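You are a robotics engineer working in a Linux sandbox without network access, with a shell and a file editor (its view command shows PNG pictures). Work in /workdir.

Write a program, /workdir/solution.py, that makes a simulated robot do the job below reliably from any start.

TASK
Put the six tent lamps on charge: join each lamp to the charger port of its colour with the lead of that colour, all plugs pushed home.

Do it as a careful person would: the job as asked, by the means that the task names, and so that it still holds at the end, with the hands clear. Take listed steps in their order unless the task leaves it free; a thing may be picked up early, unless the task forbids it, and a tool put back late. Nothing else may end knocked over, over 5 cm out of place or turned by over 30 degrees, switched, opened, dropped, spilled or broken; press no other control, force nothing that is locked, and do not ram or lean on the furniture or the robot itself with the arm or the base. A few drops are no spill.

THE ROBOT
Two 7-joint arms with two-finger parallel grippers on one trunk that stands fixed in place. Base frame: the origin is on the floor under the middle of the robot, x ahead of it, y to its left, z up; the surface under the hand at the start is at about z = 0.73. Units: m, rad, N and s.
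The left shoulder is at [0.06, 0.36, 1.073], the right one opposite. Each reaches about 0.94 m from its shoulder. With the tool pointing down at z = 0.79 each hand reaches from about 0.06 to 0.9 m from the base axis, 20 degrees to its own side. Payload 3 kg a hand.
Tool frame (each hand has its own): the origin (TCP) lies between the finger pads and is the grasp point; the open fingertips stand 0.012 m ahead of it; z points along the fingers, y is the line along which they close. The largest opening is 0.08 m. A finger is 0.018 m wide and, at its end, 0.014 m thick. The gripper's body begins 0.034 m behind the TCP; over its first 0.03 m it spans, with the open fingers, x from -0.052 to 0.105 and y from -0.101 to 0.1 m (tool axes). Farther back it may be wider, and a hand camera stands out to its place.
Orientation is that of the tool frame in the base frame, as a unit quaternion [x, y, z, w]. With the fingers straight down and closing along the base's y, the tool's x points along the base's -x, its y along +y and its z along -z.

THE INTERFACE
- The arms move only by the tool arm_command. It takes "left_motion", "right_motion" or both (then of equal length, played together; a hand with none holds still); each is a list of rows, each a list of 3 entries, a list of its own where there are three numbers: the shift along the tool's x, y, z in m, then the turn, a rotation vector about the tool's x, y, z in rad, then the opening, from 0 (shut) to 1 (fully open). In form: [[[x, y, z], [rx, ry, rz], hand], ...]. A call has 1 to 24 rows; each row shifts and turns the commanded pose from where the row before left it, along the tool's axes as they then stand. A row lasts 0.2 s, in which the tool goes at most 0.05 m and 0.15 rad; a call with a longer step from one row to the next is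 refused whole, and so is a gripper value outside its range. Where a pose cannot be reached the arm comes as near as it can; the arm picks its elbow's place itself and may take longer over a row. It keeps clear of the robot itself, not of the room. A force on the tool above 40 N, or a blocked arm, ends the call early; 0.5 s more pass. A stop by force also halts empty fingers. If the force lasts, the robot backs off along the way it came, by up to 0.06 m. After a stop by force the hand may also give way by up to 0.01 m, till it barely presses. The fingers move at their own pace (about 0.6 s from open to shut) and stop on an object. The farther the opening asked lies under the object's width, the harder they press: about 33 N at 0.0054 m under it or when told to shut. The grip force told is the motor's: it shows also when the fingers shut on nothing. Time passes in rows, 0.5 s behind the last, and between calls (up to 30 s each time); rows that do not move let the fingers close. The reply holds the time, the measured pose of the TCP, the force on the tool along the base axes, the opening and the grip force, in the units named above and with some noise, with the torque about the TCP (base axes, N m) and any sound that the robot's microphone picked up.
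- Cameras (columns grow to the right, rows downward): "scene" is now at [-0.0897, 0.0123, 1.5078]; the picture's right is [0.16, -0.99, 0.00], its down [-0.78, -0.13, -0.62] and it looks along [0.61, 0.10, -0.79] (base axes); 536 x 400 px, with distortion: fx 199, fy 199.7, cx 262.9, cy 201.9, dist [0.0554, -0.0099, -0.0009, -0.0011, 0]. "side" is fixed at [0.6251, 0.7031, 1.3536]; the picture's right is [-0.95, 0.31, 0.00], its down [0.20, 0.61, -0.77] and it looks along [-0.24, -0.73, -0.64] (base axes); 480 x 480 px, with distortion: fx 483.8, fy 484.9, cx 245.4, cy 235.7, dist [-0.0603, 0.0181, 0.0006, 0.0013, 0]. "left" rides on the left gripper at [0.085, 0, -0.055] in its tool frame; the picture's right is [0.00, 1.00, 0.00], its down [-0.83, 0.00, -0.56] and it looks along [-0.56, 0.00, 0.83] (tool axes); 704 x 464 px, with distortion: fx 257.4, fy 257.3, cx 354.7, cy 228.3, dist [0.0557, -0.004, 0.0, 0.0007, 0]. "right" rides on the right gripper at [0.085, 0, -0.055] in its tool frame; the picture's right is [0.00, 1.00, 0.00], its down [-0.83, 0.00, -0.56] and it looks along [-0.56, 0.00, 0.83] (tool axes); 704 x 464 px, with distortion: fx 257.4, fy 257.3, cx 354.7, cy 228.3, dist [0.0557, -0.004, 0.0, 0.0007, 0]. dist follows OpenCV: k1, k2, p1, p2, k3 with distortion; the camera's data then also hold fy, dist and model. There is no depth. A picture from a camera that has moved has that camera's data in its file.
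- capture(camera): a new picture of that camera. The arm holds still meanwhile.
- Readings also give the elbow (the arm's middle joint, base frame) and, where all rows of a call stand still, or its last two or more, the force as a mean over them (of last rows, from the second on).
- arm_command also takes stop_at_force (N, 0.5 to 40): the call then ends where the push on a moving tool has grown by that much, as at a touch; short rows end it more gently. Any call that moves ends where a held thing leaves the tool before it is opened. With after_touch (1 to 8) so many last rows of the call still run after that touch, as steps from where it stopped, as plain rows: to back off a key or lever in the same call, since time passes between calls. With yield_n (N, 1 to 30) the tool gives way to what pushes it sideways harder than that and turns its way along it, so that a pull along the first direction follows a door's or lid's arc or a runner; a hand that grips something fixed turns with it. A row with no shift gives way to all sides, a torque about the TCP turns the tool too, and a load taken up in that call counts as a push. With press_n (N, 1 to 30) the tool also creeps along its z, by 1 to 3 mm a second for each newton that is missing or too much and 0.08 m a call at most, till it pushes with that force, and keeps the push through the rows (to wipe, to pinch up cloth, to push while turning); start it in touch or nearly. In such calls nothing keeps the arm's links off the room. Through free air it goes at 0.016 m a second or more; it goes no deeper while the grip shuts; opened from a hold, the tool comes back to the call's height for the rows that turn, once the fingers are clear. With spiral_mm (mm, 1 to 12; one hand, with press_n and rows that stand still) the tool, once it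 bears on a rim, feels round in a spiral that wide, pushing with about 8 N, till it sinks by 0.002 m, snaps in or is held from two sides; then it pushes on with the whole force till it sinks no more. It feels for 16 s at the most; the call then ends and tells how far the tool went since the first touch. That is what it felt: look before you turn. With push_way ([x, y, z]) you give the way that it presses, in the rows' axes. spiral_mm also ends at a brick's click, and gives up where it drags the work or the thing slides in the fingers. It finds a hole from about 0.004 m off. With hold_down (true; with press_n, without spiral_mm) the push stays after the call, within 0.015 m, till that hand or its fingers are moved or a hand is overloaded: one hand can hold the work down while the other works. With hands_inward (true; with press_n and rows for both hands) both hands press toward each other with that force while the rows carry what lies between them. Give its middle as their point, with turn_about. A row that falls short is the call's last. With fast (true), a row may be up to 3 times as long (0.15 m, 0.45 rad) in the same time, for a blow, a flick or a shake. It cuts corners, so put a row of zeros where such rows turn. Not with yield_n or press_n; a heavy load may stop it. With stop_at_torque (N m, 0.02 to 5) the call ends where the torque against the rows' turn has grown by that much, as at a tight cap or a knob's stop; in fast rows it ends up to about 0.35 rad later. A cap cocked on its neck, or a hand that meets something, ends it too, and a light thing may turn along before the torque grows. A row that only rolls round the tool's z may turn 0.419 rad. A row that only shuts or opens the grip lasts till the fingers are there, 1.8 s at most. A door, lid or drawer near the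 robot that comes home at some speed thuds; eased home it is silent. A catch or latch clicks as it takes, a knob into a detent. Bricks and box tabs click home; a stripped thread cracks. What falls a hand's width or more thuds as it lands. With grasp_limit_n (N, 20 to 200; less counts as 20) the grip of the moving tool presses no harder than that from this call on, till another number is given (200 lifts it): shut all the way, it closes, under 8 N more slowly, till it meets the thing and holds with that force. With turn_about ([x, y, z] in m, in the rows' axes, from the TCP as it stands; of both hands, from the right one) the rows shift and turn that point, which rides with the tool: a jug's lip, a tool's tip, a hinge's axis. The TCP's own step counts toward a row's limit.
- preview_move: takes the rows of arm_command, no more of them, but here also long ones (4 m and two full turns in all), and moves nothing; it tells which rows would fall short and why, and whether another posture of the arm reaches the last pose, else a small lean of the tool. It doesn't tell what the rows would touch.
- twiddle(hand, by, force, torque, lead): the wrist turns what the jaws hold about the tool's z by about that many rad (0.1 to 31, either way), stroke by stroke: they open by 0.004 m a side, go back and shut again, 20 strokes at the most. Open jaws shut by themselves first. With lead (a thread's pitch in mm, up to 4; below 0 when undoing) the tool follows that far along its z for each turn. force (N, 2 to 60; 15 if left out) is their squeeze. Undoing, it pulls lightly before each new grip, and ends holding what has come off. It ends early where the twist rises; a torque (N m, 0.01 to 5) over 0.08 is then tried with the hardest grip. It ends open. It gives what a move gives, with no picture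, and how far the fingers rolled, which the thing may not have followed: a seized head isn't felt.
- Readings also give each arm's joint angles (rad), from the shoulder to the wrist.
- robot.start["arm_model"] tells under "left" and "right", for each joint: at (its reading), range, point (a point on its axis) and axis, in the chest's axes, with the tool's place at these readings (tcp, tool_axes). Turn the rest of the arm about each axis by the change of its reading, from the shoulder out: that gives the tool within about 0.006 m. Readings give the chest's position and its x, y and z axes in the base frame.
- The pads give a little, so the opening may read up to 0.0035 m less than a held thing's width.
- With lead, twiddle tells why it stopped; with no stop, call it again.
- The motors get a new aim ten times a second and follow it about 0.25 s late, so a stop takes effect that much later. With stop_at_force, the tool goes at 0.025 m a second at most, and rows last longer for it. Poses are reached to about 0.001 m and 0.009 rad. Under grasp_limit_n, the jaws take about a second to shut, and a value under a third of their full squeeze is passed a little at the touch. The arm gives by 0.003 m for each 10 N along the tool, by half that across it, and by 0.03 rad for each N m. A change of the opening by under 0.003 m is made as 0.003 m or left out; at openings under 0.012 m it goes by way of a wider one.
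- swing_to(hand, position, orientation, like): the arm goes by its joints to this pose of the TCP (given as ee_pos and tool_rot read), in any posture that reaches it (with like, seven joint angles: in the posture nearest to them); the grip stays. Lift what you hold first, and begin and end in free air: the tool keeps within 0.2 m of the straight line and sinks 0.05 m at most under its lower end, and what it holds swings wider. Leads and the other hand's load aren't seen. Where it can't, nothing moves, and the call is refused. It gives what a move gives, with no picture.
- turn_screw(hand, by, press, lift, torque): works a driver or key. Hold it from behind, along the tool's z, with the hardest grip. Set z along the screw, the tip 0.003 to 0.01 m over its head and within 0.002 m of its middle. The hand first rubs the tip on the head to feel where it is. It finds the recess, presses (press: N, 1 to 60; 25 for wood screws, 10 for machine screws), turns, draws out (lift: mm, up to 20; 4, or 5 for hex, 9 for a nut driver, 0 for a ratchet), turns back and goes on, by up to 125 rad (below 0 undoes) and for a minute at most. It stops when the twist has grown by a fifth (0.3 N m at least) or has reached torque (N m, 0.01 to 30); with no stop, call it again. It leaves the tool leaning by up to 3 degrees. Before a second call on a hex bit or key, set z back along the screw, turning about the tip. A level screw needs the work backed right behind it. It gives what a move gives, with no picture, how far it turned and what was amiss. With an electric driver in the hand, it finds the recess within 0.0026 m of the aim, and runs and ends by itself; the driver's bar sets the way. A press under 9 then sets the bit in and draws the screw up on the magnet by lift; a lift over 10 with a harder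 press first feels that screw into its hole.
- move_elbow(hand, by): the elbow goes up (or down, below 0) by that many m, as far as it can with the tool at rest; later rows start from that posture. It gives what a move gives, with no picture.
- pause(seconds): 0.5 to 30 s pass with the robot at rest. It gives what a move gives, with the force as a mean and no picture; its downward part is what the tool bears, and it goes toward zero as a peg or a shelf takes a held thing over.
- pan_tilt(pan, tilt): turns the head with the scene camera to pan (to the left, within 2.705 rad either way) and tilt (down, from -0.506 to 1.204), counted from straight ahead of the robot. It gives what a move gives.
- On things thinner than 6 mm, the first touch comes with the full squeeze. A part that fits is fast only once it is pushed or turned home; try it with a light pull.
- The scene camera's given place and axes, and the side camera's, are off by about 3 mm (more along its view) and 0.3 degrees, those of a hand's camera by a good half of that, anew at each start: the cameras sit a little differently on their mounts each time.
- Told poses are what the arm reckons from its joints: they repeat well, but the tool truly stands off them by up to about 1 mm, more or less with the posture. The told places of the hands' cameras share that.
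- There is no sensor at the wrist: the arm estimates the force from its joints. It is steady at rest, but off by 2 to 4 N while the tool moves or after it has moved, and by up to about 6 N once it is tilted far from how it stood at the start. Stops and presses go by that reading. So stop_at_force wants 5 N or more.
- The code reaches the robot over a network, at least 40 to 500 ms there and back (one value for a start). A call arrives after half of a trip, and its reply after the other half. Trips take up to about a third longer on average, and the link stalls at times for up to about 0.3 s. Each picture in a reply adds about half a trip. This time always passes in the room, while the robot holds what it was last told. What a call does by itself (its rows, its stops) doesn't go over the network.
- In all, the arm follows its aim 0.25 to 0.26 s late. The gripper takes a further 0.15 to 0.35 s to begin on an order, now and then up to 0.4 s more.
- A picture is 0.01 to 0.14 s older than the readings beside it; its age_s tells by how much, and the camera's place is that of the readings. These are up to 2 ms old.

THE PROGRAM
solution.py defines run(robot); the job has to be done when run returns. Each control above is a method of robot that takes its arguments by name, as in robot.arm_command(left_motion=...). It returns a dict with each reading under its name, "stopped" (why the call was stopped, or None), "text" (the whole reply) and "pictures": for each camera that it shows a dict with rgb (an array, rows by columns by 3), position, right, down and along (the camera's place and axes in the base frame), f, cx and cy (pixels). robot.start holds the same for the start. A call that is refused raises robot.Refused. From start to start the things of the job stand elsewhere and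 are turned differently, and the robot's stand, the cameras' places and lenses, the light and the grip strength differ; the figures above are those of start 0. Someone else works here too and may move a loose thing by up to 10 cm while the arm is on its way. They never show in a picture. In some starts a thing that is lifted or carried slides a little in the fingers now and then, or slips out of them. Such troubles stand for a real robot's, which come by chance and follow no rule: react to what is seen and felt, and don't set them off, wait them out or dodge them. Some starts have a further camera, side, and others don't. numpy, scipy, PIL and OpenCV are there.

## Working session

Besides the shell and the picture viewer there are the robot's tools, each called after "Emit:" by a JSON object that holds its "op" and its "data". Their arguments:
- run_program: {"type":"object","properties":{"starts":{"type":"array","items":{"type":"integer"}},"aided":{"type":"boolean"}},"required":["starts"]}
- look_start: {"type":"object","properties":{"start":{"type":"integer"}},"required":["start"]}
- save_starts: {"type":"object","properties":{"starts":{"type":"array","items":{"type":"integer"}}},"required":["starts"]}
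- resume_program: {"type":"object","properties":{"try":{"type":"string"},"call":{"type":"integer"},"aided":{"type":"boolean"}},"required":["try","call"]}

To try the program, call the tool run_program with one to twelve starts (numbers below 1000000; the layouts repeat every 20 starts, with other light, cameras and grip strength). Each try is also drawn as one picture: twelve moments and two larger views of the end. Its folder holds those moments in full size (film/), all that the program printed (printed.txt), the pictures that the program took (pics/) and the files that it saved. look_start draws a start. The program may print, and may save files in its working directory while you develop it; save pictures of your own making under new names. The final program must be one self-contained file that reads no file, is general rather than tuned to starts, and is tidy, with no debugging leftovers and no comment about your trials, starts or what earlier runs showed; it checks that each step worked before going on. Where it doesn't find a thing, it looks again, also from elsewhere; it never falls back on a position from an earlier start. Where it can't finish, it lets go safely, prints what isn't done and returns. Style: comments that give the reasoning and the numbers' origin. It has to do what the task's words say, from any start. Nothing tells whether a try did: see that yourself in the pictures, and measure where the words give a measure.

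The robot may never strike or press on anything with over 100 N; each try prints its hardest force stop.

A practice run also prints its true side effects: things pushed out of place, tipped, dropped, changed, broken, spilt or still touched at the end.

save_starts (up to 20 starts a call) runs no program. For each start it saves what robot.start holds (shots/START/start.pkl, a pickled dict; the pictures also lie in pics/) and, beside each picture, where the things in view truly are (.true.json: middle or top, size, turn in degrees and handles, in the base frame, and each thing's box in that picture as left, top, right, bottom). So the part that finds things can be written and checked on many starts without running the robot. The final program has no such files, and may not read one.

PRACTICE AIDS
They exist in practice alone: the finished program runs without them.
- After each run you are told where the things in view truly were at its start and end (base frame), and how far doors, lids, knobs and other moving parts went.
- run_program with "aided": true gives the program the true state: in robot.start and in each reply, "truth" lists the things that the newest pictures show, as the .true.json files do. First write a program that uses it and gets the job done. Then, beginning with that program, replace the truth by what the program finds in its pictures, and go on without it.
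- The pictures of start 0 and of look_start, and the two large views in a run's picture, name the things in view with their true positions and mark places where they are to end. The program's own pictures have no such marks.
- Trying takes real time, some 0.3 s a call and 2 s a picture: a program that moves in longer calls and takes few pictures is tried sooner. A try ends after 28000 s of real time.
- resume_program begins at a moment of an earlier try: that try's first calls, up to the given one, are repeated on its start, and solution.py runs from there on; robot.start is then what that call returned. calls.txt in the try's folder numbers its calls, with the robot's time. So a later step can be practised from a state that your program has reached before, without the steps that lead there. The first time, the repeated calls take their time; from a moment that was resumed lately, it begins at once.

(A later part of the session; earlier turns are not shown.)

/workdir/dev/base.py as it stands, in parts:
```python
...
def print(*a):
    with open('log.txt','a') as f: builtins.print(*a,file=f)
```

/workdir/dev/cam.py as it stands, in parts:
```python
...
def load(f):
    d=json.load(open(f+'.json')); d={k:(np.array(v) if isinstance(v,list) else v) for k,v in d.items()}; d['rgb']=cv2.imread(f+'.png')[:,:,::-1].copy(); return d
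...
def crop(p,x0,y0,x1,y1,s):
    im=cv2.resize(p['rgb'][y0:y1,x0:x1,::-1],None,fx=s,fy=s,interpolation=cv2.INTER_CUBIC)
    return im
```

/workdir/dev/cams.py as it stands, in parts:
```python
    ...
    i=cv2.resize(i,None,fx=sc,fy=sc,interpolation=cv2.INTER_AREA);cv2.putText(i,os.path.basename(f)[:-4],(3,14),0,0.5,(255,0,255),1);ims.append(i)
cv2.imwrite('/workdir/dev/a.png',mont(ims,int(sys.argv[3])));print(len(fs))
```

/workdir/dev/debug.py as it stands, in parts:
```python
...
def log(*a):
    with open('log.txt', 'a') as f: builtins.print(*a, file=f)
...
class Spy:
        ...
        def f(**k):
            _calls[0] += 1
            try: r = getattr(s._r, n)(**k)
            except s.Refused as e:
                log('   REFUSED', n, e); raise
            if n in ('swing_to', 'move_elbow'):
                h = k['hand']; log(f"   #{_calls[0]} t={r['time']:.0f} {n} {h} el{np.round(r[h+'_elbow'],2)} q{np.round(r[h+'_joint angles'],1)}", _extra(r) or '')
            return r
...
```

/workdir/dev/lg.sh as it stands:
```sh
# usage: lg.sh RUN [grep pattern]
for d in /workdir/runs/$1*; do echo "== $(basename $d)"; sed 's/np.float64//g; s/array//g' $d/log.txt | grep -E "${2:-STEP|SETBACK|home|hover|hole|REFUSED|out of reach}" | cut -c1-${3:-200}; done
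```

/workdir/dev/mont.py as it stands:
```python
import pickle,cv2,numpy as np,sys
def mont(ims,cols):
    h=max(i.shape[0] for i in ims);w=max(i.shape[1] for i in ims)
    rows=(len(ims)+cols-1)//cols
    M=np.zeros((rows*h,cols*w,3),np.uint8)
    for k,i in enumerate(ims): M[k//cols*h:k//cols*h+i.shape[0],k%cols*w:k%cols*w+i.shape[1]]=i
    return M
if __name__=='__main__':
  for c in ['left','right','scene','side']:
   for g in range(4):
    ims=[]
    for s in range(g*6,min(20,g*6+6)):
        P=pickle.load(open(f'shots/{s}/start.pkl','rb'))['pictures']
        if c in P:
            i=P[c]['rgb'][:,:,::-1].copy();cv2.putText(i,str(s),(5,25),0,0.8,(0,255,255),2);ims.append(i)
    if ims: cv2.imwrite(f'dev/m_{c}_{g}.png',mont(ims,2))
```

Emit:
{"op": "run_program", "data": {"starts": [0,1,2,5]}}

```text
start 0: the program ran to its end; ended at 1325 s after 505 calls; force stops 5, the hardest at 40 N; side effects: tent lamp yellow tipped; picture: runs/014_start0/film.png
truly, at the start (base frame, m): red lead middle [0.539, -0.05, 0.733]; red plug middle [0.534, 0.084, 0.736], turned 53.0 degrees; red plug middle [0.568, 0.082, 0.736], turned 122.0 degrees; yellow lead middle [0.377, 0.317, 0.733]; yellow plug middle [0.39, 0.184, 0.736], turned 154.0 degrees; yellow plug middle [0.423, 0.191, 0.736], turned 155.0 degrees; green lead middle [0.388, -0.038, 0.733]; green plug middle [0.385, 0.096, 0.736], turned 76.0 degrees; green plug middle [0.418, 0.093, 0.736], turned 104.0 degrees; blue lead middle [0.559, 0.311, 0.733]; blue plug middle [0.544, 0.179, 0.736], turned 22.0 degrees; blue plug middle [0.572, 0.178, 0.736], turned 9.0 degrees; orange lead middle [0.501, -0.172, 0.733]; orange plug middle [0.474, -0.04, 0.736], turned 105.0 degrees;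 orange plug middle [0.508, -0.038, 0.737], turned -84.0 degrees; white lead middle [0.508, 0.312, 0.733]
truly, at the end (base frame, m): red lead middle [0.538, -0.049, 0.733]; red plug middle [0.534, 0.084, 0.736], turned 146.0 degrees; red plug middle [0.568, 0.082, 0.736], turned 178.0 degrees; yellow lead middle [0.547, 0.03, 0.773]; yellow plug middle [0.632, 0.076, 0.814], turned 180.0 degrees; yellow plug middle [0.421, -0.106, 0.739], turned -1.0 degrees; green lead middle [0.691, 0.247, 0.815]; green plug middle [0.635, 0.184, 0.814], turned 3.0 degrees; green plug middle [0.631, 0.267, 0.838], turned -171.0 degrees; blue lead middle [0.558, 0.312, 0.733]; blue plug middle [0.539, 0.18, 0.736], turned 20.0 degrees; blue plug middle [0.572, 0.178, 0.736], turned 15.0 degrees; orange lead middle [0.5, -0.171, 0.733]; orange plug middle [0.472, -0.039, 0.736], turned -50.0 degrees; orange plug middle [0.506, -0.038, 0.736], turned -59.0 degrees; white lead middle [0.508, 0.317, 0.733]
yellow lead: something is under the fingers
yellow lead: the plug did not snap home
yellow lead: the plug did not snap home
yellow lead: the plug did not snap home
yellow lead: the plug did not snap home
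yellow lead: the plug did not snap home
yellow lead: the plug did not snap home
yellow lead: the plug did not snap home
yellow lead: the jaws closed on the wrong width
yellow lead: the plug did not snap home
yellow lead: the plug did not snap home
yellow lead: the plug did not snap home
yellow lead: the plug did not snap home
yellow lead: the plug did not snap home
yellow lead: the plug did not snap home
yellow lead: the plug did not snap home
not done: [('port', 'red'), ('lamp', 'red'), ('port', 'orange'), ('lamp', 'orange'), ('lamp', 'yellow'), ('port', 'blue'), ('lamp', 'blue'), ('port', 'white'), ('lamp', 'white')]

start 1: the program ran to its end; ended at 1110 s after 483 calls; force stops 0; side effects: tent lamp white tipped; picture: runs/014_start1/film.png
truly, at the start (base frame, m): red lead middle [0.466, -0.209, 0.733]; red plug middle [0.482, -0.076, 0.736], turned 81.0 degrees; red plug middle [0.515, -0.084, 0.736], turned 45.0 degrees; yellow lead middle [0.298, 0.302, 0.728]; yellow plug middle [0.336, 0.173, 0.736], turned -124.0 degrees; yellow plug middle [0.367, 0.187, 0.736], turned -160.0 degrees; green lead middle [0.412, -0.082, 0.737]; green plug middle [0.343, 0.031, 0.736], turned 93.0 degrees; green plug middle [0.375, 0.043, 0.736], turned -70.0 degrees; blue lead middle [0.482, 0.282, 0.733]; blue plug middle [0.483, 0.148, 0.736], turned 112.0 degrees; blue plug middle [0.516, 0.153, 0.736], turned 78.0 degrees; orange lead middle [0.411, -0.159, 0.733]; orange plug middle [0.402, -0.025, 0.736], turned -70.0 degrees; orange plug middle [0.436, -0.027, 0.736], turned 86.0 degrees; white lead middle [0.429, 0.175, 0.733]
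truly, at the end (base frame, m): red lead middle [0.47, -0.209, 0.733]; red plug middle [0.482, -0.076, 0.736], turned 65.0 degrees; red plug middle [0.515, -0.083, 0.736], turned 151.0 degrees; yellow lead middle [0.297, 0.302, 0.728]; yellow plug middle [0.336, 0.173, 0.736], turned -124.0 degrees; yellow plug middle [0.367, 0.189, 0.736], turned -143.0 degrees; green lead middle [0.41, -0.083, 0.737]; green plug middle [0.343, 0.03, 0.736], turned -117.0 degrees; green plug middle [0.375, 0.043, 0.736], turned -91.0 degrees; blue lead middle [0.482, 0.283, 0.733]; blue plug middle [0.483, 0.149, 0.736], turned -148.0 degrees; blue plug middle [0.517, 0.153, 0.736], turned -166.0 degrees; orange lead middle [0.411, -0.159, 0.733]; orange plug middle [0.402, -0.025, 0.736], turned -54.0 degrees; orange plug middle [0.436, -0.027, 0.736], turned 58.0 degrees; white lead middle [0.508, 0.075, 0.785]
white lead: the plug did not snap home
white lead: the jaws closed on the wrong width
white lead: the jaws closed on the wrong width
white lead: something is under the fingers
white lead: the plug did not snap home
white lead: the plug did not snap home
not done: [('port', 'red'), ('lamp', 'red'), ('port', 'orange'), ('lamp', 'orange'), ('port', 'yellow'), ('lamp', 'yellow'), ('port', 'green'), ('lamp', 'green'), ('port', 'blue'), ('lamp', 'blue'), ('lamp', 'white')]

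start 2: the program ran to its end; ended at 1052 s after 484 calls; force stops 5, the hardest at 40 N; side effects: tent lamp green tipped; picture: runs/014_start2/film.png
truly, at the start (base frame, m): red lead middle [0.708, -0.139, 0.733]; red plug middle [0.681, -0.008, 0.736], turned 123.0 degrees; red plug middle [0.715, -0.005, 0.736], turned 60.0 degrees; yellow lead middle [0.57, 0.23, 0.733]; yellow plug middle [0.55, 0.098, 0.736], turned -124.0 degrees; yellow plug middle [0.584, 0.097, 0.736], turned 91.0 degrees; green lead middle [0.578, -0.18, 0.734]; green plug middle [0.532, -0.053, 0.736], turned 101.0 degrees; green plug middle [0.564, -0.048, 0.736], turned 76.0 degrees; blue lead middle [0.696, 0.242, 0.733]; blue plug middle [0.679, 0.109, 0.736], turned -93.0 degrees; blue plug middle [0.713, 0.109, 0.736], turned -80.0 degrees; orange lead middle [0.558, -0.198, 0.733]; orange plug middle [0.622, -0.081, 0.737], turned -119.0 degrees; orange plug middle [0.65, -0.1, 0.736], turned 27.0 degrees; white lead middle [0.586, 0.292, 0.734]
truly, at the end (base frame, m): red lead middle [0.747, 0.03, 0.804]; red plug middle [0.601, -0.062, 0.736], turned 51.0 degrees; red plug middle [0.773, 0.096, 0.814], turned 179.0 degrees; yellow lead middle [0.57, 0.23, 0.733]; yellow plug middle [0.55, 0.098, 0.736], turned -124.0 degrees; yellow plug middle [0.584, 0.097, 0.736], turned 28.0 degrees; green lead middle [0.739, 0.063, 0.795]; green plug middle [0.773, 0.111, 0.811], turned -110.0 degrees; green plug middle [0.621, 0.012, 0.736], turned -166.0 degrees; blue lead middle [0.696, 0.242, 0.733]; blue plug middle [0.679, 0.109, 0.736], turned -177.0 degrees; blue plug middle [0.713, 0.109, 0.736], turned -75.0 degrees; orange lead middle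 [0.855, -0.117, 0.823]; orange plug middle [0.777, -0.048, 0.814], turned 0.0 degrees; orange plug middle [0.78, -0.19, 0.838], turned 90.0 degrees; white lead middle [0.585, 0.292, 0.734]
green lead: the plug did not snap home
green lead: the plug did not snap home
green lead: the plug did not snap home
green lead: something is under the fingers
green lead: the plug did not snap home
green lead: the plug did not snap home
green lead: the jaws closed on the wrong width
green lead: the plug did not snap home
red lead: the plug did not snap home
red lead: the plug did not snap home
red lead: something is under the fingers
not done: [('lamp', 'red'), ('port', 'yellow'), ('lamp', 'yellow'), ('port', 'green'), ('lamp', 'green'), ('port', 'blue'), ('lamp', 'blue'), ('port', 'white'), ('lamp', 'white')]

start 5: the program ran to its end; ended at 725 s after 329 calls; force stops 1, the hardest at 40 N; side effects: none; picture: runs/014_start5/film.png
truly, at the start (base frame, m): red lead middle [0.543, -0.24, 0.733]; red plug middle [0.528, -0.107, 0.736], turned 118.0 degrees; red plug middle [0.562, -0.108, 0.736], turned 55.0 degrees; yellow lead middle [0.45, 0.16, 0.735]; yellow plug middle [0.394, 0.066, 0.736], turned -167.0 degrees; yellow plug middle [0.415, 0.015, 0.736], turned -48.0 degrees; green lead middle [0.367, -0.269, 0.732]; green plug middle [0.38, -0.135, 0.736], turned 4.0 degrees; green plug middle [0.413, -0.143, 0.736], turned -13.0 degrees; blue lead middle [0.536, 0.147, 0.733]; blue plug middle [0.528, 0.013, 0.736], turned -69.0 degrees; blue plug middle [0.562, 0.014, 0.736], turned 92.0 degrees; orange lead middle [0.467, -0.204, 0.733]; orange plug middle [0.433, -0.074, 0.736], turned 104.0 degrees; orange plug middle [0.467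, -0.07, 0.736], turned 142.0 degrees; white lead middle [0.474, 0.143, 0.734]
truly, at the end (base frame, m): red lead middle [0.653, 0.169, 0.856]; red plug middle [0.628, 0.008, 0.814], turned 0.0 degrees; red plug middle [0.63, 0.262, 0.838], turned -180.0 degrees; yellow lead middle [0.702, 0.059, 0.843]; yellow plug middle [0.626, -0.064, 0.814], turned -179.0 degrees; yellow plug middle [0.63, 0.19, 0.838], turned -89.0 degrees; green lead middle [0.688, 0.09, 0.814]; green plug middle [0.629, 0.044, 0.814], turned 0.0 degrees; green plug middle [0.63, 0.118, 0.838], turned 180.0 degrees; blue lead middle [0.66, -0.154, 0.833]; blue plug middle [0.627, -0.028, 0.814], turned -179.0 degrees; blue plug middle [0.629, -0.217, 0.838], turned -2.0 degrees; orange lead middle [0.696, -0.197, 0.818]; orange plug middle [0.624, -0.135, 0.814], turned 0.0 degrees; orange plug middle [0.629, -0.291, 0.838], turned -180.0 degrees; white lead middle [0.662, 0.138, 0.816]
white lead: the cable is not where it was
white lead: the cable is not where it was
white lead: the cable is not where it was
white lead: the cable is not where it was
white lead: the cable is not where it was
white lead: the cable is not where it was
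white lead: the cable is not where it was
white lead: the cable is not where it was
not done: [('port', 'white'), ('lamp', 'white')]
```

```bash
cd /workdir; for s in 0 1 2; do bash dev/lg.sh 014_start$s 'STEP|SETBACK|home|hover|hole|out of reach' 110 | head -34; done;  bash dev/lg.sh 014_start5 'STEP|SETBACK|home|hover|hole|out of reach' 110 | head -42
```

```text
== 014_start0
STEP connect left green 0.7 call 9
hover ('port', 'green') [3.6 0.5 0. ]
home ('port', 'green') [ 0.2  0.9 -8.1] tip [13.2 -0.  25.6] True
STEP connect left green 0.28 call 35
hover ('lamp', 'green') [2.4 0.2 0. ]
home ('lamp', 'green') [  0.2   0.  -10.9] tip [12.   0.  25.2] True
STEP connect left yellow 1.18 call 56
hover ('port', 'yellow') [4.1 0.1 0. ]
home ('port', 'yellow') [ 0.2  0.8 -9.3] tip [12.5 -0.  25.9] True
STEP connect left yellow 0.37 call 82
SETBACK something is under the fingers
STEP connect left yellow 3.42 call 91
hover ('lamp', 'yellow') NOT SEEN
hover ('lamp', 'yellow') NOT SEEN
hover ('lamp', 'yellow') NOT SEEN
home ('lamp', 'yellow') [ 1.1  5.5 -2.9] tip [15.9  0.  26. ] False
home ('lamp', 'yellow') [-3.2  5.3 -2.4] tip [15.9  0.  26. ] False
SETBACK the plug did not snap home
STEP lay_again left yellow 4.5 call 118
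   #120 t=262 move_elbow left el[0.04 0.16 1.33] q[-1.1 -0.7  1.5  2.2  0.7  1.1  0.1] ['left hand out of reac
hover ('port', 'yellow') [3.7 0.3 0. ]
home ('port', 'yellow') [ 0.8  0.9 -8.3] tip [12.5 -0.  25.9] True
STEP connect left yellow 0.32 call 144
hover ('lamp', 'yellow') NOT SEEN
hover ('lamp', 'yellow') NOT SEEN
hover ('lamp', 'yellow') NOT SEEN
   #161 t=351/712 l [0.6210 0.3383 0.7997 | 0 -55 0] e[  0.6  -0.8 -53.4] F[0.2, 1.0, 3.0] w0.0124 q[-1.7 -1.3
home ('lamp', 'yellow') [  0.5  -0.8 -51.4] tip [16.5  0.  23.6] False
   #162 t=364/736 l [0.6223 0.3380 0.7996 | 0 -55 0] e[ 1.3 -0.3 -0.1] F[-0.1, 2.0, 1.9] w0.0124 q[-1.6 -1.6  
home ('lamp', 'yellow') [  1.9  -1.1 -51.5] tip [16.5  0.  23.6] False
SETBACK the plug did not snap home
STEP connect left yellow 0.27 call 171
hover ('lamp', 'yellow') NOT SEEN
== 014_start1
STEP connect left white 0.46 call 9
hover ('port', 'white') [3.2 0.5 0. ]
home ('port', 'white') [ 1.5  0.1 -8.1] tip [12.4  0.  26.2] True
hole ('port', 'white') left [0.8 5.7 0. ] True
STEP connect right white 0.57 call 35
hover ('lamp', 'white') [ 6.  -0.5  0. ]
home ('lamp', 'white') [ 0.1 -4.1 -3.4] tip [15.9  0.  21.6] False
home ('lamp', 'white') [ 4.7 -1.1 -3.4] tip [15.9  0.  21.6] False
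SETBACK the plug did not snap home
hole ('lamp', 'white') right [-98.5  56.7   0. ] False
STEP lay_again left white 4.5 call 58
hover ('port', 'white') [3.6 0.8 0. ]
home ('port', 'white') [ 0.8 -0.1 -7.9] tip [12.4  0.  26.2] True
STEP connect right white 0.57 call 84
SETBACK the jaws closed on the wrong width
STEP connect left white 2.48 call 95
SETBACK the jaws closed on the wrong width
hole ('port', 'white') left [0.5 5.9 0. ] True
STEP lay_again left white 4.5 call 106
hover ('port', 'white') [3.3 0.6 0. ]
home ('port', 'white') [ 0.7 -0.  -7.2] tip [12.4  0.  26.2] True
hole ('port', 'white') left [-0.7  5.2  0. ] True
STEP lay_again left white 4.5 call 132
hover ('port', 'white') [3.7 0.6 0. ]
home ('port', 'white') [ 1.1  0.1 -6.9] tip [12.4  0.  26.2] True
STEP lay_again left white 4.5 call 158
hover ('port', 'white') [3.5 0.6 0. ]
home ('port', 'white') [ 1.1  0.2 -6.7] tip [12.4  0.  26.2] True
STEP lay_again left white 4.5 call 184
hover ('port', 'white') [3.7 0.6 0. ]
home ('port', 'white') [ 1.8  0.3 -7.1] tip [12.4  0.  26.2] True
STEP lay_again left white 4.5 call 210
hover ('port', 'white') [3.8 0.8 0. ]
== 014_start2
STEP connect right green 4.51 call 21
hover ('port', 'green') [7.8 0.6 0. ]
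home ('port', 'green') [ 1.   0.8 -8.2] tip [11.8 -0.  26.3] True
STEP connect left green 1.19 call 46
hover ('lamp', 'green') [4.4 0.8 0. ]
home ('lamp', 'green') [-4.1  1.  -9.4] tip [15.   0.  22.8] False
home ('lamp', 'green') [-7.1  4.9 -8.7] tip [15.   0.  22.8] False
SETBACK the plug did not snap home
STEP connect left green 0.3 call 69
hover ('lamp', 'green') NOT SEEN
hover ('lamp', 'green') NOT SEEN
hover ('lamp', 'green') NOT SEEN
home ('lamp', 'green') [ -2.9  -2.3 -77.7] tip [12.8  0.  25.4] False
home ('lamp', 'green') [ -7.1  -6.1 -86.4] tip [12.8  0.  25.4] False
SETBACK the plug did not snap home
STEP connect left green 0.99 call 96
hover ('lamp', 'green') NOT SEEN
hover ('lamp', 'green') NOT SEEN
hover ('lamp', 'green') NOT SEEN
home ('lamp', 'green') [  1.4   3.2 -72.6] tip [15.6  0.  23.4] False
home ('lamp', 'green') [  0.5   4.3 -73.5] tip [15.6  0.  23.4] False
SETBACK the plug did not snap home
STEP connect left green 4.1 call 123
SETBACK something is under the fingers
STEP lay_again left green 4.64 call 132
hover ('port', 'green') [5.2 1.1 0. ]
home ('port', 'green') [ 1.2  1.1 -7.7] tip [11.8 -0.  26.3] True
STEP connect left green 1.68 call 159
hover ('lamp', 'green') NOT SEEN
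hover ('lamp', 'green') NOT SEEN
hover ('lamp', 'green') NOT SEEN
home ('lamp', 'green') [ -1.2   0.7 -75.7] tip [12.7  0.  26.7] False
home ('lamp', 'green') [ -4.6  -4.8 -86.9] tip [12.7  0.  26.7] False
== 014_start5
STEP connect right orange 0.58 call 9
hover ('port', 'orange') [ 8.7 -0.2  0. ]
home ('port', 'orange') [ 0.9  0.2 -6.2] tip [13.3  0.  26. ] True
STEP connect right orange 0.44 call 34
hover ('lamp', 'orange') [8.1 1.8 0. ]
home ('lamp', 'orange') [ 0.3  1.3 -8.6] tip [16.2  0.  23. ] True
STEP connect right green 0.8 call 55
hover ('port', 'green') [ 5.4 -0.1  0. ]
home ('port', 'green') [ 0.2  0.5 -7.6] tip [12.6  0.  26. ] True
STEP connect left green 0.51 call 81
hover ('lamp', 'green') [3.3 1.  0. ]
home ('lamp', 'green') [  2.2   0.3 -13.5] tip [17.4  0.  25.8] True
STEP connect left yellow 1.82 call 102
hover ('port', 'yellow') [5.4 0.7 0. ]
home ('port', 'yellow') [ 1.   0.  -7.5] tip [12.2 -0.  26.4] True
STEP connect left yellow 1.92 call 128
hover ('lamp', 'yellow') [4.2 0.4 0. ]
home ('lamp', 'yellow') [ 2.4 -0.4 -8.1] tip [16.6 -0.  23.9] True
STEP move_lead left blue 3.17 call 149
STEP connect left blue 0.65 call 164
hover ('port', 'blue') [5.4 0.5 0. ]
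home ('port', 'blue') [ 1.   0.  -7.8] tip [11.8 -0.  26. ] True
STEP connect right blue 0.8 call 190
hover ('lamp', 'blue') [7.4 1.1 0. ]
home ('lamp', 'blue') [ 0.1  2.1 -8.9] tip [12.5 -0.  23.6] True
STEP move_lead right red 3.31 call 211
STEP connect right red 0.74 call 226
hover ('port', 'red') [7.1 1.2 0. ]
home ('port', 'red') [ 0.1  1.3 -7.2] tip [12.4 -0.  26.5] True
STEP connect left red 0.86 call 252
hover ('lamp', 'red') [5.  0.6 0. ]
home ('lamp', 'red') [  2.    0.  -10.3] tip [18.4 -0.  23.2] True
STEP move_lead left white 3.74 call 273
SETBACK the cable is not where it was
STEP move_lead left white 3.87 call 280
SETBACK the cable is not where it was
STEP move_lead left white 3.97 call 287
SETBACK the cable is not where it was
STEP move_lead left white 6.85 call 294
SETBACK the cable is not where it was
STEP move_lead left white 5.02 call 301
```

```bash
cd /workdir; cat > dev/vs.py <<'E'
import pickle,cv2,sys,glob
from mont import mont
# vs.py cols scale [crop] run:n,n,n ...
cols,sc=int(sys.argv[1]),float(sys.argv[2]);ims=[];crop=None
for a in sys.argv[3:]:
    if ':' not in a: crop=None if a=='-' else list(map(int,a.split(',')));continue
    r,ns=a.split(':');d=glob.glob(f'/workdir/runs/{r}')[0] if 'start' in r else glob.glob(f'/workdir/runs/{r}_*')[0]
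    al=sorted(int(f[-8:-4]) for f in glob.glob(d+'/v0*.pkl'))
    for t in ns.split(','):
        for n in ([k for k in al if int(t.split('-')[0])<=k<=int(t.split('-')[1])] if '-' in t else [int(t)]):
            i=pickle.load(open(f'{d}/v{n:04d}.pkl','rb'))['rgb'][:,:,::-1]
            if crop: i=i[crop[1]:crop[3],crop[0]:crop[2]]
            i=cv2.resize(i,None,fx=sc,fy=sc,interpolation=cv2.INTER_AREA if sc<1 else cv2.INTER_CUBIC);cv2.putText(i,f'{r.split("start")[-1]}:{n}',(3,14),0,0.5,(255,0,255),1);ims.append(i)
cv2.imwrite('/workdir/dev/a.png',mont(ims,cols));print(len(ims))
E
for x in "0 83 112" "1 36 53" "2 47 63"; do set -- $x; sed 's/np.float64//g; s/array//g' runs/014_start$1/log.txt | awk -v a=$2 -v b=$3 '/^   #/{n=substr($1,2)+0} n>=a&&n<=b' | grep -E 'look|press_n|stop_at|buried' | sed 's/ q\[[^]]*\]//; s/stopped in row 2 (.* hand)://; s/the commanded pose.*//' | cut -c1-330; echo; done
```

```text
   look left 84
   #86 t=165/303 l [0.4591 0.2227 0.7522 | -9 35 0] e[ 2.9 -1.   6.2] F[0.5, 2.2, -1.3] w0.0204 {'stop_at_force': 8} ["stopped in row 4 (left hand): the force on the tool changed by as much as was asked; 
   look left 90
   look right 91
  yellow buried 0 [(([0.452, 0.224]), 169, (0.93))] [('l', (3.42)), ('r', (inf))]
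   look left 93
   #95 t=180/322 l [0.4574 0.2239 0.7486 | -10 35 -0] e[ 0.8 -0.4  2.6] F[0.7, 2.0, -0.7] w0.0204 {'stop_at_force': 8} ["stopped in row 4 (left hand): the force on the tool changed by as much as was asked; 
   look left 101
   look left 103
   look left 105
   #107 t=202/391 l [0.6179 0.3400 0.8552 | 0 -55 -0] e[-0.2  0.9  1.3] F[-0.8, 1.2, 2.6] w0.0124 {'stop_at_force': 8} 
   #108 t=219/429 l [0.6179 0.3449 0.8484 | 0 -58 -1] e[-0.2  5.8 -5.5] F[-2.0, -1.3, 12.3] w0.0124 {'press_n': 24, 'spiral_mm': 5} ['the left tool went since the first touch: [0.0007, 0.0048, -0.0017]']
   #109 t=236/467 l [0.6135 0.3439 0.8489 | 3 -58 -1] e[-4.4 -1.   0.5] F[1.7, -3.1, 12.9] w0.0124 {'press_n': 30, 'spiral_mm': 5} ['the left tool went since the first touch: [-0.0048, -0.0011, 0.0005]']
   #112 t=244/488 l [0.4251 0.2304 0.7479 | -36 35 -0] e[-0.5  2.7 -1.1] F[0.2, 2.6, 0.5] w0.0124 {'stop_at_force': 8} ["stopped in row 4 (left hand): the force on the tool changed by as much as was asked; 

   look right 37
   #39 t=74/135 r [0.4062 0.1253 0.7451 | -24 35 0] e[-1.8 -0.1 -0.9] F[0.1, -0.8, -0.7] w0.0194 {'stop_at_force': 8} 
   look right 45
   #47 t=90/184 r [0.5703 -0.2610 0.8511 | 0 -55 -0] e[-0.4  1.1 -0.3] F[-0.1, -1.5, 0.7] w0.0122 {'stop_at_force': 8} 
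   #48 t=108/226 r [0.5707 -0.2663 0.8460 | 0 -55 0] e[-0.  -4.2 -5.4] F[-0.4, 2.1, 8.9] w0.0122 {'press_n': 24, 'spiral_mm': 5} ['the right tool went since the first touch: [0.0002, -0.0052, -0.0022]']
   #49 t=125/265 r [0.5753 -0.2632 0.8460 | 0 -55 0] e[4.6 3.1 0. ] F[-3.2, -0.2, 9.0] w0.0122 {'press_n': 30, 'spiral_mm': 5} ['the right tool went since the first touch: [0.0045, 0.0033, -0.0001]']
   #52 t=133/284 r [0.3903 0.1242 0.7468 | -34 35 -0] e[ 0.3 -1.6 -2.2] F[-0.2, -1.4, -1.5] w0.0122 {'stop_at_force': 8} 

   look left 48
   #50 t=75/149 l [0.6168 -0.0041 0.7465 | 4 35 -0] e[-1.5 -1.1  0.5] F[0.7, 3.0, 1.5] w0.0199 {'stop_at_force': 8} 
   look left 56
   #58 t=90/194 l [0.7698 0.2167 0.8521 | -0 -55 -0] e[-0.4 -0.5  0.7] F[-1.8, 2.2, 2.2] w0.0124 {'stop_at_force': 8} 
   #59 t=107/239 l [0.7656 0.2181 0.8398 | -0 -56 0] e[ -4.6   0.9 -11.6] F[0.8, 1.2, 8.7] w0.0124 {'press_n': 24, 'spiral_mm': 5} ['the left tool went since the first touch: [-0.0039, 0.0029, -0.0032]']
   #60 t=124/283 l [0.7626 0.2222 0.8405 | -0 -56 -0] e[-3.   4.1  0.7] F[0.0, -0.8, 8.4] w0.0124 {'press_n': 30, 'spiral_mm': 5} ['the left tool went since the first touch: [-0.0027, 0.0039, 0.0007]']
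   #63 t=132/303 l [0.5881 0.0054 0.7466 | 34 35 0] e[-0.1  1.6 -2.4] F[-0.6, 2.4, 3.9] w0.0124 {'stop_at_force': 8} 
```

```bash
cd /workdir/dev; python3 vs.py 4 1.0 130,0,580,400 014_start0:90,93,101,105 014_start1:34,37,45,57 014_start2:45,48,56,68
```

```text
12
```

View /workdir/dev/a.png

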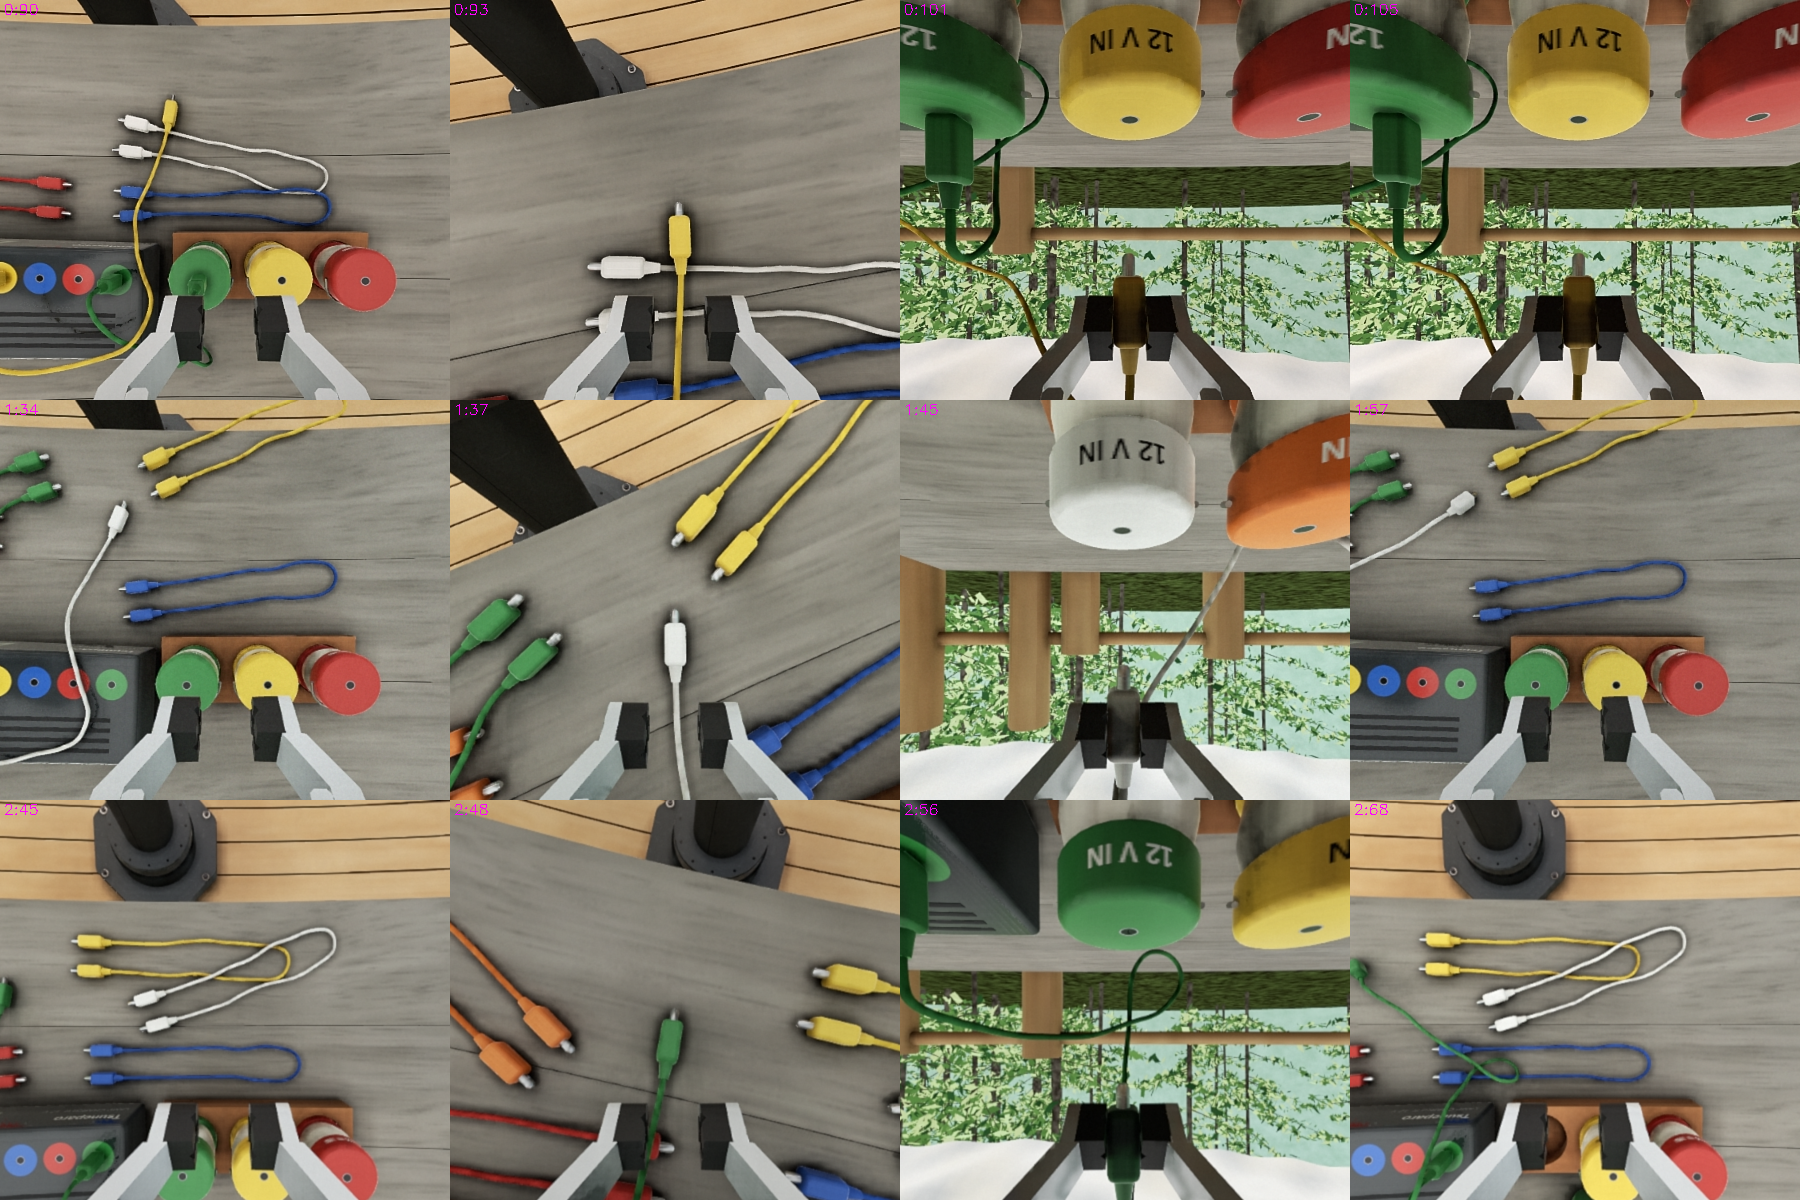

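```bash
cd /workdir; cat > dev/land.py <<'E'
import re,glob,sys,numpy as np
for d in sorted(glob.glob(f'/workdir/runs/{sys.argv[1]}*')):
    spot=None;o=[]
    for l in open(d+'/log.txt').read().replace('np.float64','').replace('array','').split('\n'):
        if l.startswith('STEP'): col=l.split()[3]
        if l.startswith('spot'): spot=[float(x) for x in re.findall(r'-?[\d.]+',l)]
        if spot and l.startswith(f'  {col} buried'):
            m=re.findall(r'\(\[\s*(-?[\d.]+)\s*,\s*(-?[\d.]+)\s*\]\), (-?\d+)',l)
            if len(m)==1:
                e=np.array(list(map(float,m[0][:2])))-spot[:2];a=np.radians(spot[3]);o.append(f'{col[0]}({e@[np.cos(a),np.sin(a)]*1000:.0f},{e@[-np.sin(a),np.cos(a)]*1000*np.sign(a):.0f},{((int(m[0][2])-spot[3]+180)%360-180)*np.sign(a):.0f})')
            else: o.append(col[0]+f'[{len(m)}]')
            spot=None
    print(d[-7:],*o[:10])
E
python3 dev/land.py 014; bash dev/lg.sh 014_start5 'buried|STEP' 150 | sed -n '1,8p;18,40p'; bash dev/lg.sh 014_start2 'buried|STEP|look' 150 | head -20; cd dev; python3 vs.py 3 0.85 014_start5:101,127,148,163,272,275
```

```text
_start0 g(-26,-8,12) y(-27,-11,26) y(-10,-7,25)
_start1 w(-14,-8,9) w(10,35,-74) w(8,37,-72) w(10,38,-70) w(10,38,-71) w(5,40,-72) w(16,35,-70) w(12,35,-71) w(14,35,-71) w(14,34,-71)
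_start2 g(-37,-2,26) g(0,33,-111) g(-16,7,92) g(-34,7,97) g[2] o(-28,6,29) r[2] r[2]
_start5 o(-25,-12,20) g(-19,-2,-0) y(-32,-1,45) b(-25,-9,21) r(-16,-12,19)
== 014_start5
  red buried 0 [(([ 0.527, -0.108]), 90, (0.96)), (([ 0.561, -0.108]), 89, (0.94))] []
  orange buried 0 [(([ 0.466, -0.07 ]), 98, (0.95)), (([ 0.432, -0.074]), 98, (0.95))] [('l', (1.37)), ('l', (1.25)), ('r', (0.37)), ('r', (0.47)), ('
  yellow buried 1 [(([0.394, 0.066]), -89, (0.92)), (([0.414, 0.015]), -104, (0.92))] [('l', (0.16)), ('l', (0.34)), ('r', (0.55)), ('r', (0.51)), ('l
  green buried 0 [(([ 0.412, -0.143]), 78, (0.95)), (([ 0.379, -0.135]), 78, (0.95))] [('l', (1.01)), ('l', (0.98)), ('r', (0.33)), ('r', (0.51)), ('l
  blue buried 1 [(([0.561, 0.014]), -85, (0.93)), (([0.527, 0.013]), -90, (0.92))] []
  white buried 2 [(([0.497, 0.011]), -90, (0.89)), (([0.463, 0.009]), -91, (0.85))] [('l', (0.39)), ('l', (0.56)), ('r', (0.64)), ('r', (0.62))]
STEP connect right orange 0.58 call 9
STEP connect left green 0.51 call 81
  red buried 0 [(([ 0.527, -0.107]), 90, (0.97)), (([ 0.561, -0.108]), 89, (0.94))] []
  yellow buried 1 [(([0.394, 0.066]), -89, (0.92)), (([0.415, 0.015]), -105, (0.91))] [('l', (0.17)), ('l', (0.34)), ('r', (0.56)), ('r', (0.52)), ('l
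  blue buried 1 [(([0.561, 0.014]), -85, (0.92)), (([0.527, 0.013]), -90, (0.92))] []
  white buried 3 [(([0.498, 0.011]), -89, (0.86)), (([0.463, 0.009]), -91, (0.85))] [('l', (0.38)), ('l', (0.56)), ('r', (0.64)), ('r', (0.61))]
STEP connect left yellow 1.82 call 102
  yellow buried 0 [(([0.46 , 0.095]), -178, (0.85))] [('l', (1.92)), ('r', (2.94))]
STEP connect left yellow 1.92 call 128
  red buried 0 [(([ 0.527, -0.108]), 90, (0.95)), (([ 0.561, -0.108]), 89, (0.94))] []
  blue buried 0 [(([0.528, 0.013]), -93, (0.94)), (([0.561, 0.014]), -85, (0.93))] []
  white buried 0 [(([0.543, 0.067]), 178, (0.8))] []
STEP move_lead left blue 3.17 call 149
  red buried 0 [(([ 0.527, -0.108]), 90, (0.96)), (([ 0.561, -0.108]), 89, (0.93))] []
  blue buried 0 [(([0.475, 0.07 ]), -130, (0.95)), (([0.422, 0.041]), -80, (0.95))] [('l', (0.11)), ('l', (0.28)), ('r', (0.33)), ('r', (0.32))]
  white buried 0 [(([0.541, 0.07 ]), 176, (0.79))] []
STEP connect left blue 0.65 call 164
  blue buried 0 [(([0.461, 0.118]), 162, (0.95))] [('l', (1.05)), ('r', (0.8))]
STEP connect right blue 0.8 call 190
  red buried 0 [(([ 0.527, -0.108]), 90, (0.95)), (([ 0.561, -0.108]), 89, (0.94))] []
  white buried 0 [(([0.541, 0.07 ]), 176, (0.8))] []
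STEP move_lead right red 3.31 call 211
  red buried 0 [(([ 0.459, -0.113]), 161, (0.95)), (([ 0.408, -0.068]), 93, (0.94))] [('l', (1.02)), ('r', (0.28)), ('l', (0.6)), ('l', (0.55)), ('r',
  white buried 0 [(([0.541, 0.07 ]), 176, (0.77))] []
== 014_start2
   look left 2
   look right 3
   look left 5
   look right 6
   look left 8
   look right 9
   look left 11
   look right 12
   look left 14
   look right 15
   look left 17
   look right 18
   look left 20
   look right 21
  red buried 0 [(([ 0.716, -0.006]), 93, (0.94)), (([ 0.682, -0.009]), 94, (0.94))] []
  orange buried 2 [(([ 0.623, -0.081]), 58, (0.92)), (([ 0.651, -0.101]), 60, (0.88))] [('l', (1.73)), ('l', (1.82)), ('r', (1.41)), ('r', (1.58)), ('
  green buried 2 [(([ 0.533, -0.053]), 99, (0.95)), (([ 0.565, -0.049]), 96, (0.95))] [('l', (1.34)), ('l', (1.3)), ('r', (1.21)), ('r', (1.38)), ('l'
  blue buried 0 [(([0.679, 0.108]), -90, (0.96)), (([0.713, 0.108]), -89, (0.95))] []
STEP connect right green 4.51 call 21
6
```

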